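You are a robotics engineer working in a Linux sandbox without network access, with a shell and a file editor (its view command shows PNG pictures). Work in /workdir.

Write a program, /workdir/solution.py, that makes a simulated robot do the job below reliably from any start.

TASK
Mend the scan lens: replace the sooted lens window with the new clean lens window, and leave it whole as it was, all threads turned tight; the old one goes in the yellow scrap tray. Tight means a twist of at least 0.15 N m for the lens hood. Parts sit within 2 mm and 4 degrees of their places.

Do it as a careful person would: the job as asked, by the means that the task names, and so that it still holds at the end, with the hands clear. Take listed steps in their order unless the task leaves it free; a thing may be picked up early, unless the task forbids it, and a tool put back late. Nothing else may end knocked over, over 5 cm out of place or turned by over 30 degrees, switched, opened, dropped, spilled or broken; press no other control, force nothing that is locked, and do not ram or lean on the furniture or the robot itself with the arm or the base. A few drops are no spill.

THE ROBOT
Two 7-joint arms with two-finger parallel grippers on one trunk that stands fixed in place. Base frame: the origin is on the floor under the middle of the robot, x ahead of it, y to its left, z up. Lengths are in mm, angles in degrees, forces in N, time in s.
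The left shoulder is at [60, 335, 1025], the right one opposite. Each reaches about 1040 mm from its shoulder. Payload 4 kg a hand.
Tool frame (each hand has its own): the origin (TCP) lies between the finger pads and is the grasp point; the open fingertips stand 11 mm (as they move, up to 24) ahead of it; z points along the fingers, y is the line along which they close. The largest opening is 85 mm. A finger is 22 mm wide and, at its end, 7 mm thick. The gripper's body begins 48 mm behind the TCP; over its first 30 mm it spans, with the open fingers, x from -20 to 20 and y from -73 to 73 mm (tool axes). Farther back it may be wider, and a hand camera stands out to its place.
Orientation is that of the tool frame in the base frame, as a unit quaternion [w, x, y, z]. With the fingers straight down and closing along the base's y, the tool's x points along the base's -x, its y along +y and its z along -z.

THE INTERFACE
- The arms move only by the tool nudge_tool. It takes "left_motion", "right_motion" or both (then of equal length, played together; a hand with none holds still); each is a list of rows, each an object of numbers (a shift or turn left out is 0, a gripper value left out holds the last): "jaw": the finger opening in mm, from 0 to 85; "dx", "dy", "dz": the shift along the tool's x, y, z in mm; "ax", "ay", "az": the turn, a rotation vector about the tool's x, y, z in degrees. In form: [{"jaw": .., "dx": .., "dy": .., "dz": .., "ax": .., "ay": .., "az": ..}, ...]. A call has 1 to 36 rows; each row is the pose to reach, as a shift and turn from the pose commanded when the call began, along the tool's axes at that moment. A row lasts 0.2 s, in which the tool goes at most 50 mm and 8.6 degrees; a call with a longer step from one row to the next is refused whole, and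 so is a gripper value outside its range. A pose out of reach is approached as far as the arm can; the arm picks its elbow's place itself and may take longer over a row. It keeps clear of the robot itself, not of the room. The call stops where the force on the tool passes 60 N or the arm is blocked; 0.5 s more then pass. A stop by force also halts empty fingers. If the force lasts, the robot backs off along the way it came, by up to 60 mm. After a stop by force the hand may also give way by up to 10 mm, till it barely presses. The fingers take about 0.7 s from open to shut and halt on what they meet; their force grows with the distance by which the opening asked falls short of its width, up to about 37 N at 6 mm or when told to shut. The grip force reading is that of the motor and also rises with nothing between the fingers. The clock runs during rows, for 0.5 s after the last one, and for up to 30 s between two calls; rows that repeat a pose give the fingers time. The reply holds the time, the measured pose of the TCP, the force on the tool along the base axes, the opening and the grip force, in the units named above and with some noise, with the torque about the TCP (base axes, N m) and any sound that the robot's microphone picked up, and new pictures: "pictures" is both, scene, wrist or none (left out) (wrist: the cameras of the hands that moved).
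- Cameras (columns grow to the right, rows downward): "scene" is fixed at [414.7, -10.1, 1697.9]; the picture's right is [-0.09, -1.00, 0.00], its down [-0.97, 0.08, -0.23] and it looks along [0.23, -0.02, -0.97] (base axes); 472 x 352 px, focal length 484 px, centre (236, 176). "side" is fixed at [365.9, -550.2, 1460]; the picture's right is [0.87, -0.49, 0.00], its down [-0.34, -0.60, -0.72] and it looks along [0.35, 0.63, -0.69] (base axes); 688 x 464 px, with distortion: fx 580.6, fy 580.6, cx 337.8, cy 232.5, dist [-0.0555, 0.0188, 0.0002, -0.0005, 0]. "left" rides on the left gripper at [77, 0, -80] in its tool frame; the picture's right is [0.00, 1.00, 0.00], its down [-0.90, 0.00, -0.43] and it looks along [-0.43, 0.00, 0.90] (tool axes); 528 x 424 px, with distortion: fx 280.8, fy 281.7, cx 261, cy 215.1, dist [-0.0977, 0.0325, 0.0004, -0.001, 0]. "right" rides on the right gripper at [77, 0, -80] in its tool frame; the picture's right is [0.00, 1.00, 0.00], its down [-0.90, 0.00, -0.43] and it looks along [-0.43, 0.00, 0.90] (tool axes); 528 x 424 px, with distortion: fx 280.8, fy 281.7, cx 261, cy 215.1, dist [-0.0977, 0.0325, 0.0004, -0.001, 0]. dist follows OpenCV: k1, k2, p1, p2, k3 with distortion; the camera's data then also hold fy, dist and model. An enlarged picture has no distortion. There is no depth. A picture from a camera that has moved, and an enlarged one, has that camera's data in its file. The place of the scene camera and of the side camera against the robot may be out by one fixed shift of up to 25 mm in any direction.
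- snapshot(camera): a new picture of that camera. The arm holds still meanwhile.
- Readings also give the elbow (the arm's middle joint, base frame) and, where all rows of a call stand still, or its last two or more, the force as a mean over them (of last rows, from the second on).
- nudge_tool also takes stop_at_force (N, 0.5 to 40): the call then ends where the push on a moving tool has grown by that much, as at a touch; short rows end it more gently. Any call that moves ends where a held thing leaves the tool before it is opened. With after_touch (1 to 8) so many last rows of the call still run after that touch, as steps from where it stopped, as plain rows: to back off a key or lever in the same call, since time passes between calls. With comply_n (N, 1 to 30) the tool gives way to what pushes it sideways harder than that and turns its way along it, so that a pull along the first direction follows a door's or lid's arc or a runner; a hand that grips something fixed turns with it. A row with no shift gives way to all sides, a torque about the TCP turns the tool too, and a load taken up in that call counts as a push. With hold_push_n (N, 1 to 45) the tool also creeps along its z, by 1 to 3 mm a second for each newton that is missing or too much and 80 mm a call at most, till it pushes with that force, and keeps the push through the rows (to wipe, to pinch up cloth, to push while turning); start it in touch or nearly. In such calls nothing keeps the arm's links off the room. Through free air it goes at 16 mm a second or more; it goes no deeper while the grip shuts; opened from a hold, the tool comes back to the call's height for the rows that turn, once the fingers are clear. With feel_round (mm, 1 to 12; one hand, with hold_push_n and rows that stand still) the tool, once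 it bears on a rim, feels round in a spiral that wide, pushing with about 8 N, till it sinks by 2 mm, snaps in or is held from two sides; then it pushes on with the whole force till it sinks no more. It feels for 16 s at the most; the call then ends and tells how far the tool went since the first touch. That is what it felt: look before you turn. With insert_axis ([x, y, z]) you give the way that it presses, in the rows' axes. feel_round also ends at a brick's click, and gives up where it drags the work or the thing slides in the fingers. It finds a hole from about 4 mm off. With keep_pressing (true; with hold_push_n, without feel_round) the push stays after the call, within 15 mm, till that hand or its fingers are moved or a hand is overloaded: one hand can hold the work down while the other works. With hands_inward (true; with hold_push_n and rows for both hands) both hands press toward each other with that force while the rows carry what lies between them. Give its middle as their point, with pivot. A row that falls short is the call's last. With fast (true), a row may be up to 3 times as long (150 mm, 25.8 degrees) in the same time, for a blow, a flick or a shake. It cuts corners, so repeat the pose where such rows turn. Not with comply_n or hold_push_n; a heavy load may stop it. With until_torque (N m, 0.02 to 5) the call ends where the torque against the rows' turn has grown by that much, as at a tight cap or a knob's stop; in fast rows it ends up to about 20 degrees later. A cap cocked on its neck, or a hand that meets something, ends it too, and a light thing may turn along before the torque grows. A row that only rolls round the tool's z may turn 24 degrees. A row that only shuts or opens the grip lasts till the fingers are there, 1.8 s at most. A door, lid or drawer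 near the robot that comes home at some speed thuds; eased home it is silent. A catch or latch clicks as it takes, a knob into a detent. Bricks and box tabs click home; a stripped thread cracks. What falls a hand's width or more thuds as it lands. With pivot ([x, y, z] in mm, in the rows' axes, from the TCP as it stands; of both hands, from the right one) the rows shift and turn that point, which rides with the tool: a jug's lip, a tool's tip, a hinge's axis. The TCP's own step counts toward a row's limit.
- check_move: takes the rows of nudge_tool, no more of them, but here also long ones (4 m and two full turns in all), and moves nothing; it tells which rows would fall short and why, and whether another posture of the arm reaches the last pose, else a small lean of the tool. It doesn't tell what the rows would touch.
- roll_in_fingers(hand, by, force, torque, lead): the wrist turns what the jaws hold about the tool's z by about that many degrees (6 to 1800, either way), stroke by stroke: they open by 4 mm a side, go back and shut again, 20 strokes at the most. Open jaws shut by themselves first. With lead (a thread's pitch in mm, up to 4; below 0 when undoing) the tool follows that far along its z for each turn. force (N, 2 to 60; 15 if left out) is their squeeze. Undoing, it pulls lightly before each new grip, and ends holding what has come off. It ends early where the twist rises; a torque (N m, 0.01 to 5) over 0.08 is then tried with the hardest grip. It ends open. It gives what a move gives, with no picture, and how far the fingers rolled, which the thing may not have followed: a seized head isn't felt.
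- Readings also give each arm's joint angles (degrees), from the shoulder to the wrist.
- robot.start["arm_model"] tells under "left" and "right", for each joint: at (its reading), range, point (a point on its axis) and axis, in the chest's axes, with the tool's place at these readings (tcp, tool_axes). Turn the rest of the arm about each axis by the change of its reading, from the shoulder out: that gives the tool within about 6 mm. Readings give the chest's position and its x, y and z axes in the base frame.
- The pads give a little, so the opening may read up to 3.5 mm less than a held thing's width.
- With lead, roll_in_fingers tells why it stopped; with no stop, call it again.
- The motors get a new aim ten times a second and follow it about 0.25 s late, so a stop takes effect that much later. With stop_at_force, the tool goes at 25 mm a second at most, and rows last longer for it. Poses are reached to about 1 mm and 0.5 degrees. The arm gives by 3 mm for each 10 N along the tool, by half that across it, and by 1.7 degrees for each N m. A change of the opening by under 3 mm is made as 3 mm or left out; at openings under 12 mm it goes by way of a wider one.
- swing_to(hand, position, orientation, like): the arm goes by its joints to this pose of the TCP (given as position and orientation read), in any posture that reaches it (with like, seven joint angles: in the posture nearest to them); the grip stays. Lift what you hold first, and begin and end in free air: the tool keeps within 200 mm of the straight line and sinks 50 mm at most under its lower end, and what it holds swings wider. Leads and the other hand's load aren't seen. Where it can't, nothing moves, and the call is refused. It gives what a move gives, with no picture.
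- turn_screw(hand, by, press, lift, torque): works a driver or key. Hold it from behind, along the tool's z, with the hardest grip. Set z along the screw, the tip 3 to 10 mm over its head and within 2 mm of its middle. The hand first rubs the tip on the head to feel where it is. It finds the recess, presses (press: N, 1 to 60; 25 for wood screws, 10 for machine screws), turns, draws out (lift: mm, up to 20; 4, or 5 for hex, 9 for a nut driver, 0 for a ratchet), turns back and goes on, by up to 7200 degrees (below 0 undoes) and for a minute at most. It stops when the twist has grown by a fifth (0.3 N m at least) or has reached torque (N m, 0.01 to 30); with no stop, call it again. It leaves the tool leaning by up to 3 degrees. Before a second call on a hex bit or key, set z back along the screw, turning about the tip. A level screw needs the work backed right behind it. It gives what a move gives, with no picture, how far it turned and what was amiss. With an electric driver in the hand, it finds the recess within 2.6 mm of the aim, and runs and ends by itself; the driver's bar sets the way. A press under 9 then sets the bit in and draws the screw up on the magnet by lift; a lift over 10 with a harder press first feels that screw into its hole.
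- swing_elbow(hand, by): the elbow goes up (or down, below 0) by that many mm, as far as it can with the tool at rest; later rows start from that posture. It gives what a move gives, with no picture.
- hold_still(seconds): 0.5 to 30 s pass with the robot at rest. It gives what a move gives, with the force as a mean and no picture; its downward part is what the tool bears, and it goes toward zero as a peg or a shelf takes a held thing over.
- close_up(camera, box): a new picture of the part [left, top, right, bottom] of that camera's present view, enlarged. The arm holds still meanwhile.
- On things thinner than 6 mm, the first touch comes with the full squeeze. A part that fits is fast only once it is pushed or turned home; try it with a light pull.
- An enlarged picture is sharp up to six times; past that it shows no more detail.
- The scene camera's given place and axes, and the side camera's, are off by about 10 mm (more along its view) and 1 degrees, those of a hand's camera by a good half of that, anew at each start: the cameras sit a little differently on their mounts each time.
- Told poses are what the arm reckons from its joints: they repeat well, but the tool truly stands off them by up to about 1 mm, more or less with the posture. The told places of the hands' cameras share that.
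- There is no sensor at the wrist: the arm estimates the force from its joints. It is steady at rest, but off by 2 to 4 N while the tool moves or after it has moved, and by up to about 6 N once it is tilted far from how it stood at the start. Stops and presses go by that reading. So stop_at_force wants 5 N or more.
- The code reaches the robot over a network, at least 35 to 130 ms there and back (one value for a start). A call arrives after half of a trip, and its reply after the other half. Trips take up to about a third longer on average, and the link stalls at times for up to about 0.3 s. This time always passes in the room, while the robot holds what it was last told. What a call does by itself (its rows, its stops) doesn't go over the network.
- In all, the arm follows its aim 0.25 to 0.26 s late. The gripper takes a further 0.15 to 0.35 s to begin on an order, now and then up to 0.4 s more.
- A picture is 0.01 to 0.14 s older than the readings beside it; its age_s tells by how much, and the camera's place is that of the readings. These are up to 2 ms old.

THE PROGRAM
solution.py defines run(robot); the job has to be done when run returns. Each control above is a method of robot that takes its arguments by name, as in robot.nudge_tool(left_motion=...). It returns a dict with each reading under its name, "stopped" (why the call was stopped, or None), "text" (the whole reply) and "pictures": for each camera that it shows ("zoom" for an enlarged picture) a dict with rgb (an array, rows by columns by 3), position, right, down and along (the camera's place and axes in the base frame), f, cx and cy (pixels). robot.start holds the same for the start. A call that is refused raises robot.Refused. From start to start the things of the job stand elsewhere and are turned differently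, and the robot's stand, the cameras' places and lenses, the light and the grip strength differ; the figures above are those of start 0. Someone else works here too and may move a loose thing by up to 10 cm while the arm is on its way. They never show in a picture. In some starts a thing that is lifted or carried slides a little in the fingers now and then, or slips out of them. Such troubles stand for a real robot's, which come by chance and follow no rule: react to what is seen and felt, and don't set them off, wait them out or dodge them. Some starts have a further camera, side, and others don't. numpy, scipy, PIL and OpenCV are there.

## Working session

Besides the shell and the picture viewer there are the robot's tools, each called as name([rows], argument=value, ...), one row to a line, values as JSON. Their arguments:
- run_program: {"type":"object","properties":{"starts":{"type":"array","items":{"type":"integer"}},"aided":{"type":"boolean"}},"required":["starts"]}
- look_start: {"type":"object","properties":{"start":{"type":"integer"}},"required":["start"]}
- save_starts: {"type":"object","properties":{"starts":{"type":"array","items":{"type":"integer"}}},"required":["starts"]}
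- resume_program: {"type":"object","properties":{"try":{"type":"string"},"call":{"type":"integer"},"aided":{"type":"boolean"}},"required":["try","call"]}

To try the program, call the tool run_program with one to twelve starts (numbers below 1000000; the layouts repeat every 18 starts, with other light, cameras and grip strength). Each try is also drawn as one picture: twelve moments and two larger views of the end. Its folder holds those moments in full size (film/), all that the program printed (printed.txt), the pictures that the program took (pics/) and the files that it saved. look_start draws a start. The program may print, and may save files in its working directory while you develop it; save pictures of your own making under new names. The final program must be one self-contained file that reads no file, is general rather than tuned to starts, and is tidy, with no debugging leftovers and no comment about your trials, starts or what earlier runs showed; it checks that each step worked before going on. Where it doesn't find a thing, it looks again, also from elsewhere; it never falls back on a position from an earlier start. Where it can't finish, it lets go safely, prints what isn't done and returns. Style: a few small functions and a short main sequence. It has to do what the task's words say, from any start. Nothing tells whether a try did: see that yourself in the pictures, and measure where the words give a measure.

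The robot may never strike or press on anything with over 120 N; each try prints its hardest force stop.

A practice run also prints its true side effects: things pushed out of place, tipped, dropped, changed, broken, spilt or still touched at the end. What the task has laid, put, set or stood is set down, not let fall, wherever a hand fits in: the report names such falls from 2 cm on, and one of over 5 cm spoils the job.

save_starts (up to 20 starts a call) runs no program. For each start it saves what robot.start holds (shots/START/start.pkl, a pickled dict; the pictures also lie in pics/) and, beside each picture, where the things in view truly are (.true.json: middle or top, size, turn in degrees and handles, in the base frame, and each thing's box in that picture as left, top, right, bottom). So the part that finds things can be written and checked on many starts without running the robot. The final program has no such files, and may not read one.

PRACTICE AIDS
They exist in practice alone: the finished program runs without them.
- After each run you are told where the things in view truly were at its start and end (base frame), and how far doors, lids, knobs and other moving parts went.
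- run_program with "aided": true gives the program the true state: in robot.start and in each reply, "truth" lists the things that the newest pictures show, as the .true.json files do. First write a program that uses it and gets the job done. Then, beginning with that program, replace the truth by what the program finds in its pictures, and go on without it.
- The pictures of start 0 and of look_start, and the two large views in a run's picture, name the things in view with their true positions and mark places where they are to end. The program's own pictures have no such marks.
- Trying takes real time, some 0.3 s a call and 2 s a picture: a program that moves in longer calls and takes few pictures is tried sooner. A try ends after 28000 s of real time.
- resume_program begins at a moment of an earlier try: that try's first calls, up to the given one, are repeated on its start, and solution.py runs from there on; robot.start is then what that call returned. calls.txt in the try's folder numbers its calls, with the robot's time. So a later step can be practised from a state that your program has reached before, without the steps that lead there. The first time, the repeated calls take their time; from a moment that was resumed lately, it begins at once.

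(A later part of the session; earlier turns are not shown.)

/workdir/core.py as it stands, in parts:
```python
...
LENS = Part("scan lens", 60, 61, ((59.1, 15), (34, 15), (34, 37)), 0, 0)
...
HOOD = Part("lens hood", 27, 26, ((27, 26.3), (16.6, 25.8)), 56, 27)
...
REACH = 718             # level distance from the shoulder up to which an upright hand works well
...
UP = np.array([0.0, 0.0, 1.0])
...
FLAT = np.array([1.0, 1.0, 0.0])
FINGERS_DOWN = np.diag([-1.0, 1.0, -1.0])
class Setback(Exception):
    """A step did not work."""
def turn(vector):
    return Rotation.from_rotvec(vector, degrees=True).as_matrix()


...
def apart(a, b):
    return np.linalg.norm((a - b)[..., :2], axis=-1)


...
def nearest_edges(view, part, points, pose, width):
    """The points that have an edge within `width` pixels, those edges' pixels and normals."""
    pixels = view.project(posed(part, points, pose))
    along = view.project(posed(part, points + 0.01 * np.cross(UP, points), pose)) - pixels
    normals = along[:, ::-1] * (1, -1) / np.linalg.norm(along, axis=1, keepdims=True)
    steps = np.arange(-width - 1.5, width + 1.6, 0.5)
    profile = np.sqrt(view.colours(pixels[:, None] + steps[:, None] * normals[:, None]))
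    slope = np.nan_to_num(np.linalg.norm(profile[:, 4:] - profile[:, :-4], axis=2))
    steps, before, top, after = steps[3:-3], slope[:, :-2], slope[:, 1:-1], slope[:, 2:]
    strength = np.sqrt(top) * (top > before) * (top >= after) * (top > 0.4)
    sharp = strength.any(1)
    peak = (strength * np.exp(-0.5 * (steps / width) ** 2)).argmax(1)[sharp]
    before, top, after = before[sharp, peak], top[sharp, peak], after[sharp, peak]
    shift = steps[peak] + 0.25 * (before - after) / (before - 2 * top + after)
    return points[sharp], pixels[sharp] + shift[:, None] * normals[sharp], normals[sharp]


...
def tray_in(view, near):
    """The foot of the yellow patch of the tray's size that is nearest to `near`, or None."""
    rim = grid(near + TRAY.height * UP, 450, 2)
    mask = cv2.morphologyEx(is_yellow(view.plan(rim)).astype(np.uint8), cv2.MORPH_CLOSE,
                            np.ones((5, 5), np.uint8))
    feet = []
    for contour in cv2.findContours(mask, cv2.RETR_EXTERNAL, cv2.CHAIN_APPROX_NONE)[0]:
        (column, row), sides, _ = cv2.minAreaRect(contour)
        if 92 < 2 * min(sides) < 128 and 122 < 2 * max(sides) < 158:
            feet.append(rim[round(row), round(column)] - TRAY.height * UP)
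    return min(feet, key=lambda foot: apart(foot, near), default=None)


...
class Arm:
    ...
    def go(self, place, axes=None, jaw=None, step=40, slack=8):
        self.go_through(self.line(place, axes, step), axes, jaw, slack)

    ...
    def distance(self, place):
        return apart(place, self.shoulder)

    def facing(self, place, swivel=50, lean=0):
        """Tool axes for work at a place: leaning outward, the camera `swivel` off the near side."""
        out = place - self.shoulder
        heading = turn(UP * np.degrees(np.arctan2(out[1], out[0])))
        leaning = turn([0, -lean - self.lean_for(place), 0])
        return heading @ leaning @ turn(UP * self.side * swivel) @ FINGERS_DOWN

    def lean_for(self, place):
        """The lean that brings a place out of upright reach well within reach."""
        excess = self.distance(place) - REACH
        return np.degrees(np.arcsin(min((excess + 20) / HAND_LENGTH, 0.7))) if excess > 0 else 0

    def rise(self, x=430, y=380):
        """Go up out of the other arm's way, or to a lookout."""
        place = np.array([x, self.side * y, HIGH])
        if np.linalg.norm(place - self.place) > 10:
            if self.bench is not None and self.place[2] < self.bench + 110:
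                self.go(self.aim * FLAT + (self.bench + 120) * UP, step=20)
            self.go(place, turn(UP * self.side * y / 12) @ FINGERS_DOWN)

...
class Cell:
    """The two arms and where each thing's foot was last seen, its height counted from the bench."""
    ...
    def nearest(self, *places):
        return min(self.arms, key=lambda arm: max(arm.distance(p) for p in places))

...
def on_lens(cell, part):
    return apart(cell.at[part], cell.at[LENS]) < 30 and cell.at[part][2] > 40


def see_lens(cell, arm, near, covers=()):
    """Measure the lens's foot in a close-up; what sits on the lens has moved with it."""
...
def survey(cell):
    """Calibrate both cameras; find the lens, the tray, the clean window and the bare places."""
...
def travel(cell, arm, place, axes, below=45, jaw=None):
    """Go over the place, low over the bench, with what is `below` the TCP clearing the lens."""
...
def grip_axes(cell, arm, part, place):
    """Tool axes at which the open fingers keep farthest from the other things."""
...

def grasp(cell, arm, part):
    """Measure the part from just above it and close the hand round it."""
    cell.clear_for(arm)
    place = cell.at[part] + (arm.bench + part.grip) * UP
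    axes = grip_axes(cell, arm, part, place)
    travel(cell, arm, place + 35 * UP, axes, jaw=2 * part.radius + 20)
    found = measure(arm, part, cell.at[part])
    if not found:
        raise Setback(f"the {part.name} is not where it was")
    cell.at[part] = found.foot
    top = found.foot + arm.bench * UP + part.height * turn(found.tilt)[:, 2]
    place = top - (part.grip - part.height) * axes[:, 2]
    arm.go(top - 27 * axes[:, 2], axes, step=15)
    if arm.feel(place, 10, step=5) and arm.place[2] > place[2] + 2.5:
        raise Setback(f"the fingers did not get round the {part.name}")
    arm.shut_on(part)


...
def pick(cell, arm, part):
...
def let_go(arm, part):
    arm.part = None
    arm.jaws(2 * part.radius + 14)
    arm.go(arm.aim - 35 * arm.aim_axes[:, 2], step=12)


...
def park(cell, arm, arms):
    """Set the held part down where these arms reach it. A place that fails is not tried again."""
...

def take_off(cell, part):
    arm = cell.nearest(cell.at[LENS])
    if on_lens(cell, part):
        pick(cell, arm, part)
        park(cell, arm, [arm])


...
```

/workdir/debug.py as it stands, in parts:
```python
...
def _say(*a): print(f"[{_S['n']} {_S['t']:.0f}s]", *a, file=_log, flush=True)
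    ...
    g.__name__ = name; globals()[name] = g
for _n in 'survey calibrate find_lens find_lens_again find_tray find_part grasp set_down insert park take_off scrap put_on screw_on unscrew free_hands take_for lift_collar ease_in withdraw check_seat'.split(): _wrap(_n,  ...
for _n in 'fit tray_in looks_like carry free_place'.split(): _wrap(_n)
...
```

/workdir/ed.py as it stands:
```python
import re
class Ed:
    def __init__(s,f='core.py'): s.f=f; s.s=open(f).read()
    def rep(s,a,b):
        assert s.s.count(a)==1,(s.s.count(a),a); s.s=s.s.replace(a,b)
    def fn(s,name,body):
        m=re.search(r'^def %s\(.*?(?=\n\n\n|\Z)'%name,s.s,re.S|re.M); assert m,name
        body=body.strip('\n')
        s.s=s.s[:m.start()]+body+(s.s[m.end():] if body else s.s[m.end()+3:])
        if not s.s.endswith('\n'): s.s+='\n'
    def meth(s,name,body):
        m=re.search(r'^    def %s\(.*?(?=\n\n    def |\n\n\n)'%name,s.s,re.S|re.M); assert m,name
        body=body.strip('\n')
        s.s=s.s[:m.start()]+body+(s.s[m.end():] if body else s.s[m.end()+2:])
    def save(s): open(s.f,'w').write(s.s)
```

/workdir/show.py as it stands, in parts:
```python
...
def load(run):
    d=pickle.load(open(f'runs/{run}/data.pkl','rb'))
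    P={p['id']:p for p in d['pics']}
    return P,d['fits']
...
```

View /tmp/m.png

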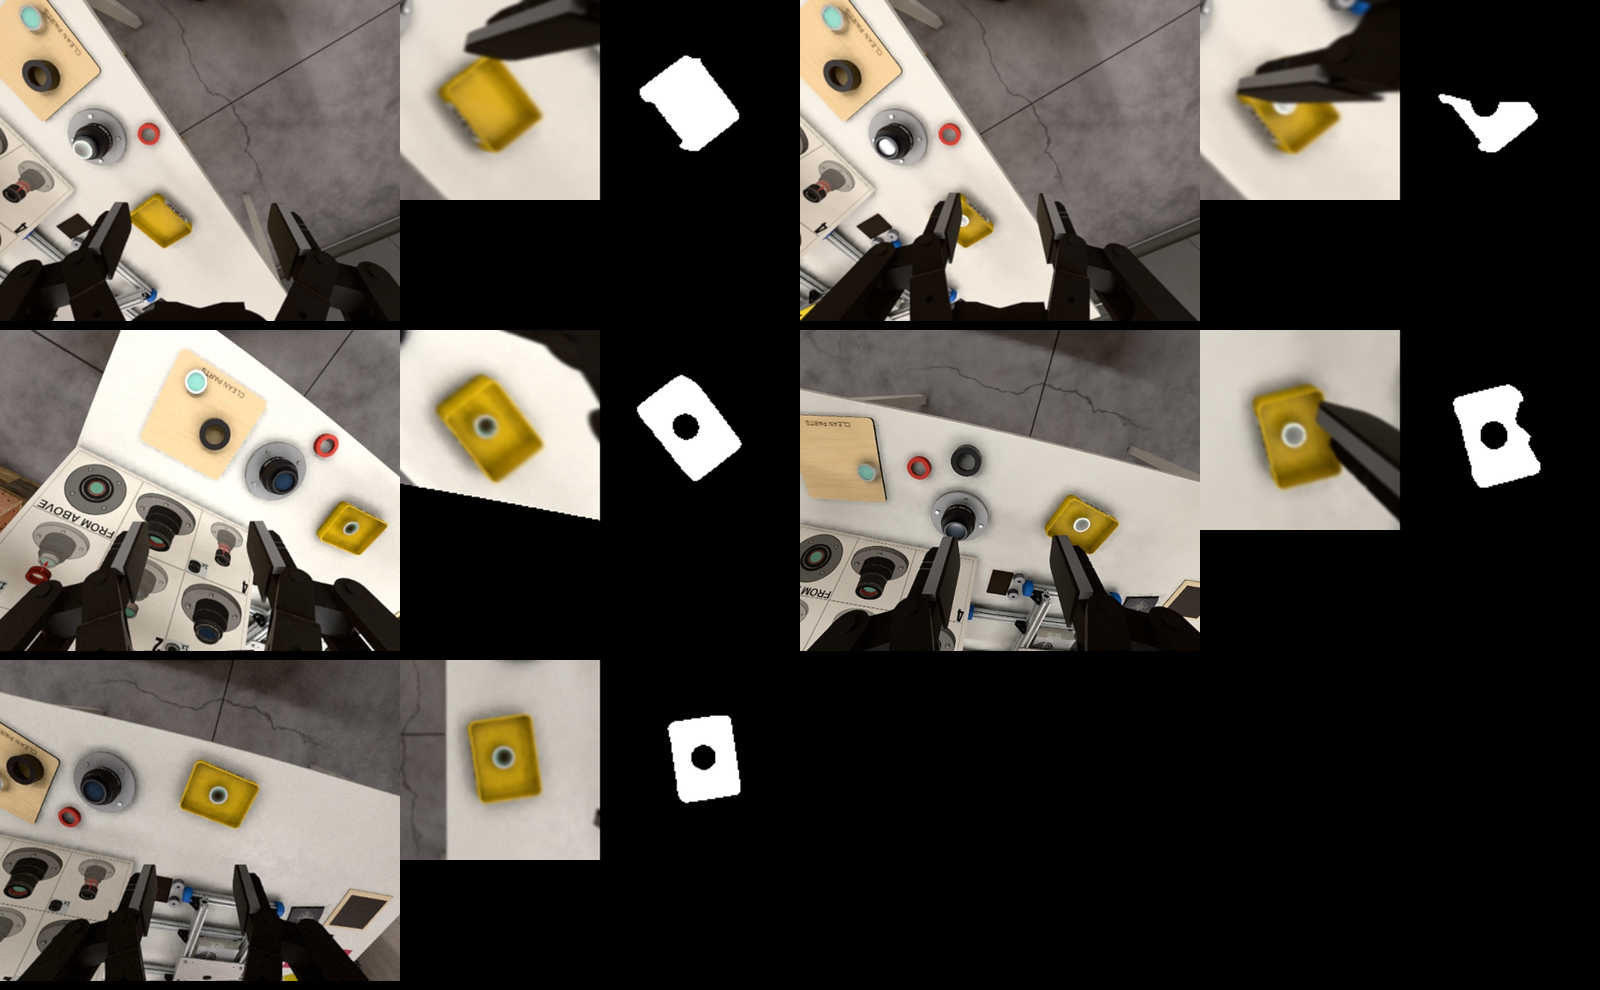

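```bash
cd /workdir && cp core.py core_022.py && python3 - <<'E'
from ed import Ed
e=Ed('core.py')
e.rep("if 92 < 2 * min(sides) < 128 and 122 < 2 * max(sides) < 158:","if 86 < 2 * min(sides) < 128 and 114 < 2 * max(sides) < 160:")
e.rep("    normals = along[:, ::-1] * (1, -1) / np.linalg.norm(along, axis=1, keepdims=True)",
      "    normals = along[:, ::-1] * (1, -1) / (np.linalg.norm(along, axis=1, keepdims=True) + 1e-9)")
e.rep("            self.go(place, turn(UP * self.side * y / 12) @ FINGERS_DOWN)",
      "            self.go(place, turn(UP * self.side * y / 12) @ FINGERS_DOWN, None if self.part else 85)")
e.rep('''def grasp(cell, arm, part):''','''def grasp(cell, arm, part, swivel=None):''')
e.rep('''    axes = grip_axes(cell, arm, part, place)
    travel(''','''    axes = arm.facing(place, swivel) if swivel else grip_axes(cell, arm, part, place)
    travel(''')
e.rep('''def take_off(cell, part):''','''def draw_near(cell, arm):
    """Lift the lens by its hood and set it down just within the reach of an upright hand."""
    lens = cell.at[LENS]
    shift = (arm.shoulder - lens) * FLAT * (1 - (REACH - 6) / arm.distance(lens))
    grasp(cell, arm, HOOD, swivel=180)
    for move in (8 * UP, shift, -8 * UP):
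        arm.go(arm.aim + move, step=2)
    let_go(arm, HOOD)
    if not see_lens(cell, arm, lens + shift) or arm.distance(cell.at[LENS]) > REACH:
        raise Setback("the scan lens stands out of reach")


def take_off(cell, part):''')
e.rep('''    if on_lens(cell, part):
        pick(cell, arm, part)
        park(cell, arm, [arm])
''','''    if on_lens(cell, HOOD) and arm.distance(cell.at[LENS]) > REACH:
        draw_near(cell, arm)
    if on_lens(cell, part):
        pick(cell, arm, part)
        park(cell, arm, [arm])
''')
e.save()
E
cat > far.py <<'E'


# ======== practice: first carry the lens outward
_job = _run
def _run(robot):
    cell = Cell(robot); survey(cell)
    lens = cell.at[LENS]
    goals = {(738,114):(748,35), (655,85):(722,30), (660,-29):(712,20), (665,7):(722,10), (660,23):(702,5), (659,24):(700,-2)}
    key = min(goals, key=lambda k: apart(np.array(k), lens[:2]))
    goal = np.r_[goals[key], 0.]
    arm = cell.nearest(lens, goal)
    lean = arm.lean_for(goal); arm.lean_for = lambda p: lean
    grasp(cell, arm, HOOD, 180)
    for move in (10 * UP, goal - lens, -10 * UP): arm.go(arm.aim + move, step=3)
    let_go(arm, HOOD)
    for a in cell.arms: a.rise(450, 220)
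    rep = robot.nudge_tool(left_motion=[{}]*2, right_motion=[{}]*2, pictures='both')
    robot.start = {**robot.start, **rep}
    _say('==================== JOB')
    _job(robot)
E
sed -i "s/withdraw check_seat'/withdraw check_seat draw_near'/" debug.py; cat core.py debug.py far.py > solution.py
```

```text
(no output)
```

run_program(starts=[16,4,1,10,12,0], aided=true)

```text
start 16: the program crashed; ended at 110 s after 68 calls; force stops 0; side effects: lens hood is still touched; picture: runs/023_start16/film.png
truly, at the start (base frame, mm): scan lens middle [738.0, 114.0, 770.0], turned -53.0 degrees; clean lens window middle [673.0, -75.0, 753.0], turned -176.0 degrees; window collar middle [738.0, 114.0, 808.0], turned -53.0 degrees; lens hood middle [738.0, 114.0, 806.0], turned -53.0 degrees; sooted lens window middle [738.0, 114.0, 803.0], turned -53.0 degrees; lens scrap top [700.0, 370.0, 744.0], turned -105.0 degrees; lens parts board middle [669.0, -141.0, 743.0], turned -81.0 degrees; yellow scrap tray middle [700.0, 370.0, 753.0], turned -105.0 degrees
truly, at the end (base frame, mm): scan lens middle [737.0, 113.0, 770.0], turned -53.0 degrees; clean lens window middle [673.0, -75.0, 753.0], turned -176.0 degrees; window collar middle [737.0, 113.0, 808.0], turned -53.0 degrees; lens hood middle [737.0, 113.0, 806.0], turned -53.0 degrees; sooted lens window middle [737.0, 113.0, 803.0], turned -53.0 degrees; lens scrap top [700.0, 370.0, 744.0], turned -105.0 degrees; metal card middle [918.0, 240.0, 740.0], turned -90.0 degrees; metal card middle [919.0, 241.0, 743.0], turned -90.0 degrees; grey spacer middle [888.0, 283.0, 748.0], turned -90.0 degrees; scan lens leaflet middle [940.0, -40.0, 873.0], turned -90.0 degrees; yellow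 scrap tray middle [700.0, 370.0, 753.0], turned -105.0 degrees; lens parts board middle [669.0, -141.0, 743.0], turned -81.0 degrees; grey spacer middle [947.0, 283.0, 748.0], turned -90.0 degrees; filter plug middle [820.0, -241.0, 628.0], turned 0.0 degrees
Traceback (most recent call last):
  File "solution.py", line 960, in run
    try: _run(_Robot(robot))
         ~~~~^^^^^^^^^^^^^^^
  File "solution.py", line 978, in _run
    for move in (10 * UP, goal - lens, -10 * UP): arm.go(arm.aim + move, step=3)
                                                  ~~~~~~^^^^^^^^^^^^^^^^^^^^^^^^
  File "solution.py", line 345, in go
    self.go_through(self.line(place, axes, step), axes, jaw, slack)
    ~~~~~~~~~~~~~~~^^^^^^^^^^^^^^^^^^^^^^^^^^^^^^^^^^^^^^^^^^^^^^^^
  File "solution.py", line 350, in go_through
    raise Setback((stopped or f"the {self.name} arm fell short").split(";")[0])
<run_path>.Setback: the left arm fell short

start 4: the program crashed; ended at 104 s after 66 calls; force stops 0; side effects: lens hood is still touched; picture: runs/023_start4/film.png
truly, at the start (base frame, mm): scan lens middle [655.0, 85.0, 770.0], turned -43.0 degrees; clean lens window middle [731.0, -96.0, 753.0], turned -126.0 degrees; window collar middle [655.0, 85.0, 808.0], turned -43.0 degrees; lens hood middle [655.0, 85.0, 806.0], turned -43.0 degrees; sooted lens window middle [655.0, 85.0, 803.0], turned -43.0 degrees; lens scrap top [722.0, 308.0, 744.0], turned -65.0 degrees; lens parts board middle [689.0, -173.0, 743.0], turned -86.0 degrees; yellow scrap tray middle [722.0, 308.0, 753.0], turned -65.0 degrees; scan lens leaflet middle [919.0, -90.0, 873.0], turned -90.0 degrees
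truly, at the end (base frame, mm): scan lens middle [653.0, 84.0, 771.0], turned -43.0 degrees; clean lens window middle [731.0, -96.0, 753.0], turned -126.0 degrees; window collar middle [653.0, 84.0, 808.0], turned -43.0 degrees; lens hood middle [653.0, 84.0, 806.0], turned -43.0 degrees; sooted lens window middle [653.0, 84.0, 804.0], turned -43.0 degrees; lens scrap top [722.0, 308.0, 744.0], turned -65.0 degrees; yellow scrap tray middle [722.0, 308.0, 753.0], turned -65.0 degrees; lens parts board middle [689.0, -173.0, 743.0], turned -86.0 degrees; grey spacer middle [888.0, 234.0, 748.0], turned -90.0 degrees; metal card middle [918.0, 190.0, 740.0], turned -90.0 degrees; metal card middle [919.0, 191.0, 743.0], turned -90.0 degrees; scan lens leaflet middle [919.0, -90.0, 873.0], turned -90.0 degrees; grey spacer middle [947.0, 234.0, 748.0], turned -90.0 degrees
Traceback (most recent call last):
  File "solution.py", line 960, in run
    try: _run(_Robot(robot))
         ~~~~^^^^^^^^^^^^^^^
  File "solution.py", line 978, in _run
    for move in (10 * UP, goal - lens, -10 * UP): arm.go(arm.aim + move, step=3)
                                                  ~~~~~~^^^^^^^^^^^^^^^^^^^^^^^^
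  File "solution.py", line 345, in go
    self.go_through(self.line(place, axes, step), axes, jaw, slack)
    ~~~~~~~~~~~~~~~^^^^^^^^^^^^^^^^^^^^^^^^^^^^^^^^^^^^^^^^^^^^^^^^
  File "solution.py", line 350, in go_through
    raise Setback((stopped or f"the {self.name} arm fell short").split(";")[0])
<run_path>.Setback: the left arm fell short

start 1: the program crashed; ended at 112 s after 72 calls; force stops 0; side effects: lens hood is still touched; picture: runs/023_start1/film.png
truly, at the start (base frame, mm): scan lens middle [660.0, -29.0, 770.0], turned -123.0 degrees; clean lens window middle [469.0, -143.0, 753.0], turned -96.0 degrees; window collar middle [660.0, -29.0, 808.0], turned -123.0 degrees; lens hood middle [660.0, -29.0, 806.0], turned -123.0 degrees; sooted lens window middle [660.0, -29.0, 803.0], turned -123.0 degrees; lens scrap top [840.0, 131.0, 744.0], turned -128.0 degrees; lens parts board middle [533.0, -148.0, 743.0], turned -133.0 degrees; scan lens leaflet middle [732.0, -300.0, 873.0], turned -133.0 degrees; amber laser shield middle [846.0, -457.0, 1060.0], slid to 165.0 (shut 0.0, open 165.0); yellow scrap tray middle [840.0, 131.0, 753.0], turned -128.0 degrees
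truly, at the end (base frame, mm): scan lens middle [660.0, -28.0, 771.0], turned -123.0 degrees; clean lens window middle [469.0, -143.0, 753.0], turned -96.0 degrees; window collar middle [660.0, -28.0, 808.0], turned -123.0 degrees; lens hood middle [660.0, -28.0, 806.0], turned -123.0 degrees; sooted lens window middle [660.0, -28.0, 803.0], turned -123.0 degrees; lens scrap top [840.0, 131.0, 744.0], turned -128.0 degrees; lens parts board middle [533.0, -148.0, 743.0], turned -133.0 degrees; yellow scrap tray middle [840.0, 131.0, 753.0], turned -128.0 degrees; scan lens leaflet middle [732.0, -300.0, 873.0], turned -133.0 degrees; grey spacer middle [934.0, -38.0, 748.0], turned -135.0 degrees; metal card middle [926.0, -90.0, 743.0], turned -135.0 degrees; grey spacer middle [976.0, -80.0, 748.0], turned -135.0 degrees; filter plug middle [516.0, -361.0, 628.0], turned -45.0 degrees; amber laser shield middle [846.0, -457.0, 1060.0], slid to 165.0 (shut 0.0, open 165.0)
truly, parts that move: amber laser shield slides from 0 (shut) to 165 (open) mm: 165 at the start, 165 to 165 on the way, 165 at the end
Traceback (most recent call last):
  File "solution.py", line 960, in run
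    try: _run(_Robot(robot))
         ~~~~^^^^^^^^^^^^^^^
  File "solution.py", line 978, in _run
    for move in (10 * UP, goal - lens, -10 * UP): arm.go(arm.aim + move, step=3)
                                                  ~~~~~~^^^^^^^^^^^^^^^^^^^^^^^^
  File "solution.py", line 345, in go
    self.go_through(self.line(place, axes, step), axes, jaw, slack)
    ~~~~~~~~~~~~~~~^^^^^^^^^^^^^^^^^^^^^^^^^^^^^^^^^^^^^^^^^^^^^^^^
  File "solution.py", line 350, in go_through
    raise Setback((stopped or f"the {self.name} arm fell short").split(";")[0])
<run_path>.Setback: the left arm fell short

start 10: the program crashed; ended at 100 s after 62 calls; force stops 0; side effects: lens hood is still touched; picture: runs/023_start10/film.png
truly, at the start (base frame, mm): scan lens middle [665.0, 7.0, 770.0], turned -142.0 degrees; clean lens window middle [540.0, -95.0, 753.0], turned 74.0 degrees; window collar middle [665.0, 7.0, 808.0], turned -142.0 degrees; lens hood middle [665.0, 7.0, 806.0], turned -142.0 degrees; sooted lens window middle [665.0, 7.0, 803.0], turned -142.0 degrees; lens scrap top [810.0, 102.0, 744.0], turned -146.0 degrees; lens parts board middle [532.0, -192.0, 743.0], turned -148.0 degrees; scan lens leaflet middle [737.0, -316.0, 873.0], turned -134.0 degrees; filter plug middle [516.0, -361.0, 628.0], turned -45.0 degrees; amber laser shield middle [846.0, -457.0, 1060.0], slid to 165.0 (shut 0.0, open 165.0)
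truly, at the end (base frame, mm): scan lens middle [663.0, 8.0, 771.0], turned -142.0 degrees; clean lens window middle [540.0, -95.0, 753.0], turned 74.0 degrees; window collar middle [663.0, 8.0, 808.0], turned -142.0 degrees; lens hood middle [663.0, 8.0, 806.0], turned -142.0 degrees; sooted lens window middle [663.0, 8.0, 803.0], turned -142.0 degrees; lens scrap top [810.0, 102.0, 744.0], turned -146.0 degrees; yellow scrap tray middle [810.0, 102.0, 753.0], turned -146.0 degrees; lens parts board middle [532.0, -192.0, 743.0], turned -148.0 degrees; grey spacer middle [934.0, -38.0, 748.0], turned -135.0 degrees; metal card middle [925.0, -90.0, 740.0], turned -135.0 degrees; metal card middle [926.0, -90.0, 743.0], turned -135.0 degrees; scan lens leaflet middle [737.0, -316.0, 873.0], turned -134.0 degrees; grey spacer middle [976.0, -80.0, 748.0], turned -135.0 degrees; amber laser shield middle [846.0, -457.0, 1060.0], slid to 165.0 (shut 0.0, open 165.0); filter plug middle [516.0, -361.0, 628.0], turned -45.0 degrees
truly, parts that move: amber laser shield slides from 0 (shut) to 165 (open) mm: 165 at the start, 165 to 165 on the way, 165 at the end
Traceback (most recent call last):
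  File "solution.py", line 960, in run
    try: _run(_Robot(robot))
         ~~~~^^^^^^^^^^^^^^^
  File "solution.py", line 978, in _run
    for move in (10 * UP, goal - lens, -10 * UP): arm.go(arm.aim + move, step=3)
                                                  ~~~~~~^^^^^^^^^^^^^^^^^^^^^^^^
  File "solution.py", line 345, in go
    self.go_through(self.line(place, axes, step), axes, jaw, slack)
    ~~~~~~~~~~~~~~~^^^^^^^^^^^^^^^^^^^^^^^^^^^^^^^^^^^^^^^^^^^^^^^^
  File "solution.py", line 350, in go_through
    raise Setback((stopped or f"the {self.name} arm fell short").split(";")[0])
<run_path>.Setback: the left arm fell short

start 12: the program crashed; ended at 97 s after 66 calls; force stops 0; side effects: lens hood is still touched; picture: runs/023_start12/film.png
truly, at the start (base frame, mm): scan lens middle [660.0, 23.0, 770.0], turned -81.0 degrees; clean lens window middle [690.0, -166.0, 753.0], turned -144.0 degrees; window collar middle [660.0, 23.0, 808.0], turned -81.0 degrees; lens hood middle [660.0, 23.0, 806.0], turned -81.0 degrees; sooted lens window middle [660.0, 23.0, 803.0], turned -81.0 degrees; lens scrap top [727.0, 231.0, 744.0], turned -119.0 degrees; lens parts board middle [713.0, -245.0, 743.0], turned -81.0 degrees; yellow scrap tray middle [727.0, 231.0, 753.0], turned -119.0 degrees
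truly, at the end (base frame, mm): scan lens middle [658.0, 25.0, 771.0], turned -81.0 degrees; clean lens window middle [690.0, -166.0, 753.0], turned -144.0 degrees; window collar middle [658.0, 25.0, 808.0], turned -81.0 degrees; lens hood middle [658.0, 25.0, 806.0], turned -81.0 degrees; sooted lens window middle [658.0, 25.0, 803.0], turned -81.0 degrees; lens scrap top [727.0, 231.0, 744.0], turned -119.0 degrees; yellow scrap tray middle [727.0, 231.0, 753.0], turned -119.0 degrees; lens parts board middle [713.0, -245.0, 743.0], turned -81.0 degrees; grey spacer middle [888.0, 183.0, 748.0], turned -90.0 degrees; metal card middle [918.0, 140.0, 740.0], turned -90.0 degrees; metal card middle [919.0, 141.0, 743.0], turned -90.0 degrees; metal card middle [919.0, 141.0, 742.0], turned -90.0 degrees; scan lens leaflet middle [935.0, -143.0, 873.0], turned -91.0 degrees; grey spacer middle [947.0, 183.0, 748.0], turned -90.0 degrees
Traceback (most recent call last):
  File "solution.py", line 960, in run
    try: _run(_Robot(robot))
         ~~~~^^^^^^^^^^^^^^^
  File "solution.py", line 978, in _run
    for move in (10 * UP, goal - lens, -10 * UP): arm.go(arm.aim + move, step=3)
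                                                  ~~~~~~^^^^^^^^^^^^^^^^^^^^^^^^
  File "solution.py", line 345, in go
    self.go_through(self.line(place, axes, step), axes, jaw, slack)
    ~~~~~~~~~~~~~~~^^^^^^^^^^^^^^^^^^^^^^^^^^^^^^^^^^^^^^^^^^^^^^^^
  File "solution.py", line 350, in go_through
    raise Setback((stopped or f"the {self.name} arm fell short").split(";")[0])
<run_path>.Setback: the left arm fell short

start 0: the program crashed; ended at 110 s after 74 calls; force stops 0; side effects: lens hood is still touched; picture: runs/023_start0/film.png
truly, at the start (base frame, mm): scan lens middle [659.0, 24.0, 770.0], turned -92.0 degrees; clean lens window middle [619.0, -230.0, 753.0], turned -103.0 degrees; window collar middle [659.0, 24.0, 808.0], turned -92.0 degrees; lens hood middle [659.0, 24.0, 806.0], turned -92.0 degrees; sooted lens window middle [659.0, 24.0, 803.0], turned -92.0 degrees; lens scrap top [653.0, 195.0, 744.0], turned -75.0 degrees; yellow scrap tray middle [653.0, 195.0, 753.0], turned -75.0 degrees; lens parts board middle [606.0, -238.0, 743.0], turned -90.0 degrees
truly, at the end (base frame, mm): scan lens middle [658.0, 26.0, 771.0], turned -92.0 degrees; clean lens window middle [619.0, -230.0, 753.0], turned -103.0 degrees; window collar middle [658.0, 26.0, 808.0], turned -92.0 degrees; lens hood middle [658.0, 26.0, 806.0], turned -92.0 degrees; sooted lens window middle [658.0, 26.0, 803.0], turned -92.0 degrees; lens scrap top [653.0, 195.0, 744.0], turned -75.0 degrees; yellow scrap tray middle [653.0, 195.0, 753.0], turned -75.0 degrees; grey spacer middle [838.0, 184.0, 748.0], turned -90.0 degrees; metal card middle [868.0, 140.0, 740.0], turned -90.0 degrees; metal card middle [869.0, 141.0, 743.0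], turned -90.0 degrees; scan lens leaflet middle [890.0, -140.0, 873.0], turned -90.0 degrees; lens parts board middle [606.0, -238.0, 743.0], turned -90.0 degrees; grey spacer middle [897.0, 184.0, 748.0], turned -90.0 degrees; filter plug middle [770.0, -341.0, 628.0], turned 0.0 degrees
Traceback (most recent call last):
  File "solution.py", line 960, in run
    try: _run(_Robot(robot))
         ~~~~^^^^^^^^^^^^^^^
  File "solution.py", line 978, in _run
    for move in (10 * UP, goal - lens, -10 * UP): arm.go(arm.aim + move, step=3)
                                                  ~~~~~~^^^^^^^^^^^^^^^^^^^^^^^^
  File "solution.py", line 345, in go
    self.go_through(self.line(place, axes, step), axes, jaw, slack)
    ~~~~~~~~~~~~~~~^^^^^^^^^^^^^^^^^^^^^^^^^^^^^^^^^^^^^^^^^^^^^^^^
  File "solution.py", line 350, in go_through
    raise Setback((stopped or f"the {self.name} arm fell short").split(";")[0])
<run_path>.Setback: the left arm fell short
```

```bash
cd /workdir && for s in 16 4 1 12; do echo == $s; awk '/\] grasp /,/Traceback/' runs/023_start$s/log.txt | cut -c1-220 | sed 's/  */ /g'; done; cat runs/023_start4/calls.txt | tail -3 | cut -c1-300; python3 - <<'E'
import json
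d=json.load(open('shots/0/pics/000_scene.true.json'))
for t in (d if isinstance(d,list) else list(d.values())[0]): print(t)
E
```

```text
== 16
[60 95s] grasp left lens hood 180
[61 98s] . nudge r [429.4, -380.4, 1060.0] z [0.4 0.1] w 85.0 F [2.2, -0.4, 0.8] j 92.7 124.6
[62 102s] . nudge l [737.8, 113.5, 868.0] z [ 9.4 -3.2] w 74.5 F [1.9, 2.0, 1.1] j 46.2 -19.4
[64 104s] locate pic64 lens hood [737.61 114.13 792.69] 18 -> ([738.14 113.8 792.71] [-0.07 -0.48 0. ] 0.93) err [ 0.14 -0.2 -0.29]
[65 106s] . nudge l [734.1, 114.6, 845.9] z [ 9.5 -3.2] w 74.5 F [1.6, 2.2, 1.7] j 49.8 -21.0
[66 108s] . nudge l {'stop_at_force': 10} [738.2, 112.9, 819.7] z [ 9.5 -3.2] w 74.5 F [1.2, 2.5, 3.0] j 49.6 -21.6
[67 109s] . nudge l [738.8, 114.4, 820.5] z [ 9.6 -3. ] w 53.8 F [1.1, 5.1, 3.2] j 49.6 -21.6
[68 110s] . nudge l [737.6, 114.2, 820.8] z [ 9.1 -3. ] w 53.8 F [5.9, 1.4, -7.3] j 49.3 -21.3
[68 110s] Traceback (most recent call last):
== 4
[58 89s] grasp left lens hood 180
[59 92s] . nudge r [430.9, -379.5, 1059.7] z [-0. -0.1] w 85.1 F [-0.4, -0.1, -1.7] j 92.1 118.6
[60 98s] . nudge l [655.1, 85.7, 867.1] z [ 5.6 -2.4] w 74.2 F [0.2, -2.4, -0.6] j 62.6 -10.9
[62 98s] locate pic62 lens hood [655.11 85.95 792.29] 18 -> ([655.85 84.36 792.48] [-0.11 -1.02 0. ] 0.90) err [ 0.85 -0.64 -0.52]
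[63 100s] . nudge l [652.2, 85.0, 845.0] z [ 5.6 -2.4] w 74.2 F [0.3, -1.7, -0.1] j 64.8 -11.5
[64 102s] . nudge l {'stop_at_force': 10} [655.5, 84.5, 819.5] z [ 5.7 -2.5] w 74.2 F [-0.6, -1.3, -0.7] j 65.4 -11.8
[65 103s] . nudge l [655.4, 84.9, 819.2] z [ 5.6 -2.4] w 54.1 F [-0.1, -1.2, -0.9] j 65.4 -11.8
[66 104s] . nudge l [653.5, 83.8, 819.6] z [ 5.1 -2.3] w 54.1 F [-0.1, -1.1, -16.8] j 65.2 -11.7
[66 104s] TRUE scan lens [653.0, 84.0, 771.0] tilt 0 yaw -43.0
[66 104s] TRUE window collar [653.0, 84.0, 808.0] tilt 0 yaw -43.0
[66 104s] TRUE lens hood [653.0, 84.0, 806.0] tilt 0 yaw -43.0
[66 104s] TRUE sooted lens window [653.0, 84.0, 804.0] tilt 0 yaw -43.0
[66 104s] Traceback (most recent call last):
== 1
[64 98s] grasp left lens hood 180
[65 100s] . nudge r [429.9, -380.3, 1060.0] z [0. 0.] w 85.0 F [-0.4, 0.2, 0.3] j 92.3 131.5
[66 105s] . nudge l [660.4, -28.7, 867.3] z [ 4.3 -2.4] w 74.5 F [1.2, -0.1, -0.2] j 40.1 -13.3
[68 106s] locate pic68 lens hood [660.02 -29.61 792.35] 18 -> ([660.31 -28.15 792.9 ] [-0.83 -0.39 0. ] 0.96) err [ 0.31 0.85 -0.1 ]
[69 108s] . nudge l [658.8, -26.1, 846.0] z [ 4.3 -2.4] w 74.5 F [2.2, 0.9, -1.1] j 43.2 -14.2
[70 110s] . nudge l {'stop_at_force': 10} [660.4, -27.4, 819.8] z [ 4.3 -2.4] w 74.5 F [2.0, 1.1, 2.6] j 44.2 -15.3
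[71 111s] . nudge l [659.8, -28.0, 820.4] z [ 4.3 -2.5] w 53.9 F [1.3, -1.2, 2.1] j 44.2 -15.3
[72 112s] . nudge l [659.4, -27.0, 820.4] z [ 4. -2.3] w 53.9 F [3.2, -2.6, -11.2] j 43.8 -15.0
[72 112s] Traceback (most recent call last):
== 12
[58 84s] grasp left lens hood 180
[59 86s] . nudge r [429.9, -379.3, 1060.1] z [-0.2 0.1] w 85.1 F [0.2, -0.7, 0.7] j 92.1 115.5
[60 90s] . nudge l [659.2, 23.3, 867.2] z [ 4.3 -2. ] w 74.3 F [0.9, 1.4, -0.6] j 50.2 -16.1
[62 91s] locate pic62 lens hood [659.25 23.07 792.38] 18 -> ([659.84 22.79 792.25] [0.12 0.08 0. ] 0.97) err [-0.16 -0.21 -0.75]
[63 93s] . nudge l [658.3, 24.6, 844.4] z [ 4.4 -1.9] w 74.3 F [0.9, 1.4, 0.3] j 52.5 -16.8
[64 94s] . nudge l {'stop_at_force': 10} [659.9, 23.1, 818.8] z [ 4.3 -2. ] w 74.3 F [0.8, -0.3, 0.4] j 53.4 -17.2
[65 96s] . nudge l [659.8, 22.0, 819.3] z [ 4.4 -2.3] w 54.0 F [0.7, -2.7, 0.3] j 53.3 -17.1
[66 97s] . nudge l [658.0, 24.5, 819.4] z [ 4. -1.9] w 54.0 F [0.4, -0.7, -12.9] j 53.5 -17.0
[66 97s] TRUE scan lens [658.0, 25.0, 771.0] tilt 0 yaw -81.0
[66 97s] TRUE window collar [658.0, 25.0, 808.0] tilt 0 yaw -81.0
[66 97s] TRUE lens hood [658.0, 25.0, 806.0] tilt 0 yaw -81.0
[66 97s] TRUE sooted lens window [658.0, 25.0, 803.0] tilt 0 yaw -81.0
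[66 97s] Traceback (most recent call last):
64 101.6 s nudge_tool
65 102.8 s nudge_tool
66 104.1 s nudge_toolTraceback (most recent call last):
  File "<stdin>", line 3, in <module>
TypeError: 'float' object is not iterable
```

```bash
cd /workdir && python3 - <<'E'
from ed import Ed
e=Ed('core.py')
e.rep('''    for move in (8 * UP, shift, -8 * UP):
        arm.go(arm.aim + move, step=2)''','''    for move in (16 * UP, shift, -16 * UP):
        arm.go(arm.aim + move, step=2, slack=20)''')
e.save()
e=Ed('far.py')
e.rep("for move in (10 * UP, goal - lens, -10 * UP): arm.go(arm.aim + move, step=3)","for move in (16 * UP, goal - lens, -16 * UP): arm.go(arm.aim + move, step=3, slack=20)")
e.save()
E
cat core.py debug.py far.py > solution.py
```

```text
(no output)
```

run_program(starts=[16,4,1,12], aided=true)

```text
start 16: the program ran to its end; ended at 894 s after 700 calls; force stops 0; side effects: lens window old on the floor; picture: runs/024_start16/film.png
truly, at the start (base frame, mm): scan lens middle [738.0, 114.0, 770.0], turned -53.0 degrees; clean lens window middle [673.0, -75.0, 753.0], turned -176.0 degrees; window collar middle [738.0, 114.0, 808.0], turned -53.0 degrees; lens hood middle [738.0, 114.0, 806.0], turned -53.0 degrees; sooted lens window middle [738.0, 114.0, 803.0], turned -53.0 degrees; lens scrap top [700.0, 370.0, 744.0], turned -105.0 degrees; lens parts board middle [669.0, -141.0, 743.0], turned -81.0 degrees; yellow scrap tray middle [700.0, 370.0, 753.0], turned -105.0 degrees
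truly, at the end (base frame, mm): scan lens middle [693.0, 57.0, 770.0], turned -69.0 degrees; clean lens window middle [673.0, -75.0, 753.0], turned -176.0 degrees; window collar middle [672.0, 136.0, 747.0], turned 93.0 degrees; lens hood middle [710.0, 164.0, 760.0], turned -23.0 degrees; sooted lens window middle [994.0, -1063.0, 18.0], turned 121.0 degrees; lens scrap top [700.0, 370.0, 744.0], turned -105.0 degrees; yellow scrap tray middle [700.0, 370.0, 753.0], turned -105.0 degrees
truly, parts that move: amber laser shield slides from 0 (shut) to 165 (open) mm: 165 at the start, 165 to 165 on the way, 165 at the end
Setback: stopped in row 36 (left hand): the arm was blocked
Setback: stopped in row 3 (left hand): the arm was blocked
Setback: stopped in row 3 (left hand): the held thing left the tool
Setback: the sooted window is not where it was
Setback: the sooted window is not where it was
Setback: the sooted window is not where it was
Setback: the sooted window is not where it was
Setback: the sooted window is not where it was
Setback: the sooted window is not where it was
Setback: the sooted window is not where it was
Setback: the sooted window is not where it was
Stopped, as too many setbacks. Not done: scrap the sooted window, put on the clean window, put on the window collar, screw on the lens hood.

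start 4: the program ran to its end; ended at 681 s after 322 calls; force stops 0; side effects: none; picture: runs/024_start4/film.png
truly, at the start (base frame, mm): scan lens middle [655.0, 85.0, 770.0], turned -43.0 degrees; clean lens window middle [731.0, -96.0, 753.0], turned -126.0 degrees; window collar middle [655.0, 85.0, 808.0], turned -43.0 degrees; lens hood middle [655.0, 85.0, 806.0], turned -43.0 degrees; sooted lens window middle [655.0, 85.0, 803.0], turned -43.0 degrees; lens scrap top [722.0, 308.0, 744.0], turned -65.0 degrees; lens parts board middle [689.0, -173.0, 743.0], turned -86.0 degrees; yellow scrap tray middle [722.0, 308.0, 753.0], turned -65.0 degrees; scan lens leaflet middle [919.0, -90.0, 873.0], turned -90.0 degrees
truly, at the end (base frame, mm): scan lens middle [700.0, 33.0, 770.0], turned -50.0 degrees; clean lens window middle [700.0, 32.0, 803.0], turned -110.0 degrees; window collar middle [700.0, 32.0, 808.0], turned -49.0 degrees; lens hood middle [700.0, 33.0, 805.0], turned -70.0 degrees; sooted lens window middle [718.0, 306.0, 751.0], turned -25.0 degrees; lens scrap top [723.0, 308.0, 744.0], turned -65.0 degrees; yellow scrap tray middle [723.0, 308.0, 753.0], turned -65.0 degrees
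The scan lens is mended and the sooted window lies in the scrap tray.

start 1: the program ran to its end; ended at 652 s after 311 calls; force stops 0; side effects: none; picture: runs/024_start1/film.png
truly, at the start (base frame, mm): scan lens middle [660.0, -29.0, 770.0], turned -123.0 degrees; clean lens window middle [469.0, -143.0, 753.0], turned -96.0 degrees; window collar middle [660.0, -29.0, 808.0], turned -123.0 degrees; lens hood middle [660.0, -29.0, 806.0], turned -123.0 degrees; sooted lens window middle [660.0, -29.0, 803.0], turned -123.0 degrees; lens scrap top [840.0, 131.0, 744.0], turned -128.0 degrees; lens parts board middle [533.0, -148.0, 743.0], turned -133.0 degrees; scan lens leaflet middle [732.0, -300.0, 873.0], turned -133.0 degrees; amber laser shield middle [846.0, -457.0, 1060.0], slid to 165.0 (shut 0.0, open 165.0); yellow scrap tray middle [840.0, 131.0, 753.0], turned -128.0 degrees
truly, at the end (base frame, mm): scan lens middle [698.0, 25.0, 770.0], turned -128.0 degrees; clean lens window middle [697.0, 25.0, 803.0], turned -75.0 degrees; window collar middle [697.0, 25.0, 808.0], turned -129.0 degrees; lens hood middle [698.0, 25.0, 805.0], turned -152.0 degrees; sooted lens window middle [827.0, 136.0, 751.0], turned -116.0 degrees; lens scrap top [837.0, 134.0, 744.0], turned -128.0 degrees; scan lens leaflet middle [732.0, -300.0, 873.0], turned -133.0 degrees; lens parts board middle [533.0, -148.0, 743.0], turned -133.0 degrees; amber laser shield middle [846.0, -457.0, 1060.0], slid to 165.0 (shut 0.0, open 165.0); filter plug middle [516.0, -361.0, 628.0], turned -45.0 degrees
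truly, parts that move: amber laser shield slides from 0 (shut) to 165 (open) mm: 165 at the start, 165 to 165 on the way, 165 at the end
The scan lens is mended and the sooted window lies in the scrap tray.

start 12: the program ran to its end; ended at 632 s after 299 calls; force stops 0; side effects: none; picture: runs/024_start12/film.png
truly, at the start (base frame, mm): scan lens middle [660.0, 23.0, 770.0], turned -81.0 degrees; clean lens window middle [690.0, -166.0, 753.0], turned -144.0 degrees; window collar middle [660.0, 23.0, 808.0], turned -81.0 degrees; lens hood middle [660.0, 23.0, 806.0], turned -81.0 degrees; sooted lens window middle [660.0, 23.0, 803.0], turned -81.0 degrees; lens scrap top [727.0, 231.0, 744.0], turned -119.0 degrees; lens parts board middle [713.0, -245.0, 743.0], turned -81.0 degrees; yellow scrap tray middle [727.0, 231.0, 753.0], turned -119.0 degrees
truly, at the end (base frame, mm): scan lens middle [690.0, -8.0, 770.0], turned -78.0 degrees; clean lens window middle [690.0, -7.0, 803.0], turned -141.0 degrees; window collar middle [690.0, -7.0, 808.0], turned -81.0 degrees; lens hood middle [690.0, -8.0, 805.0], turned -77.0 degrees; sooted lens window middle [723.0, 227.0, 751.0], turned -56.0 degrees; lens scrap top [727.0, 231.0, 744.0], turned -119.0 degrees; lens parts board middle [713.0, -245.0, 743.0], turned -81.0 degrees
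The scan lens is mended and the sooted window lies in the scrap tray.
```

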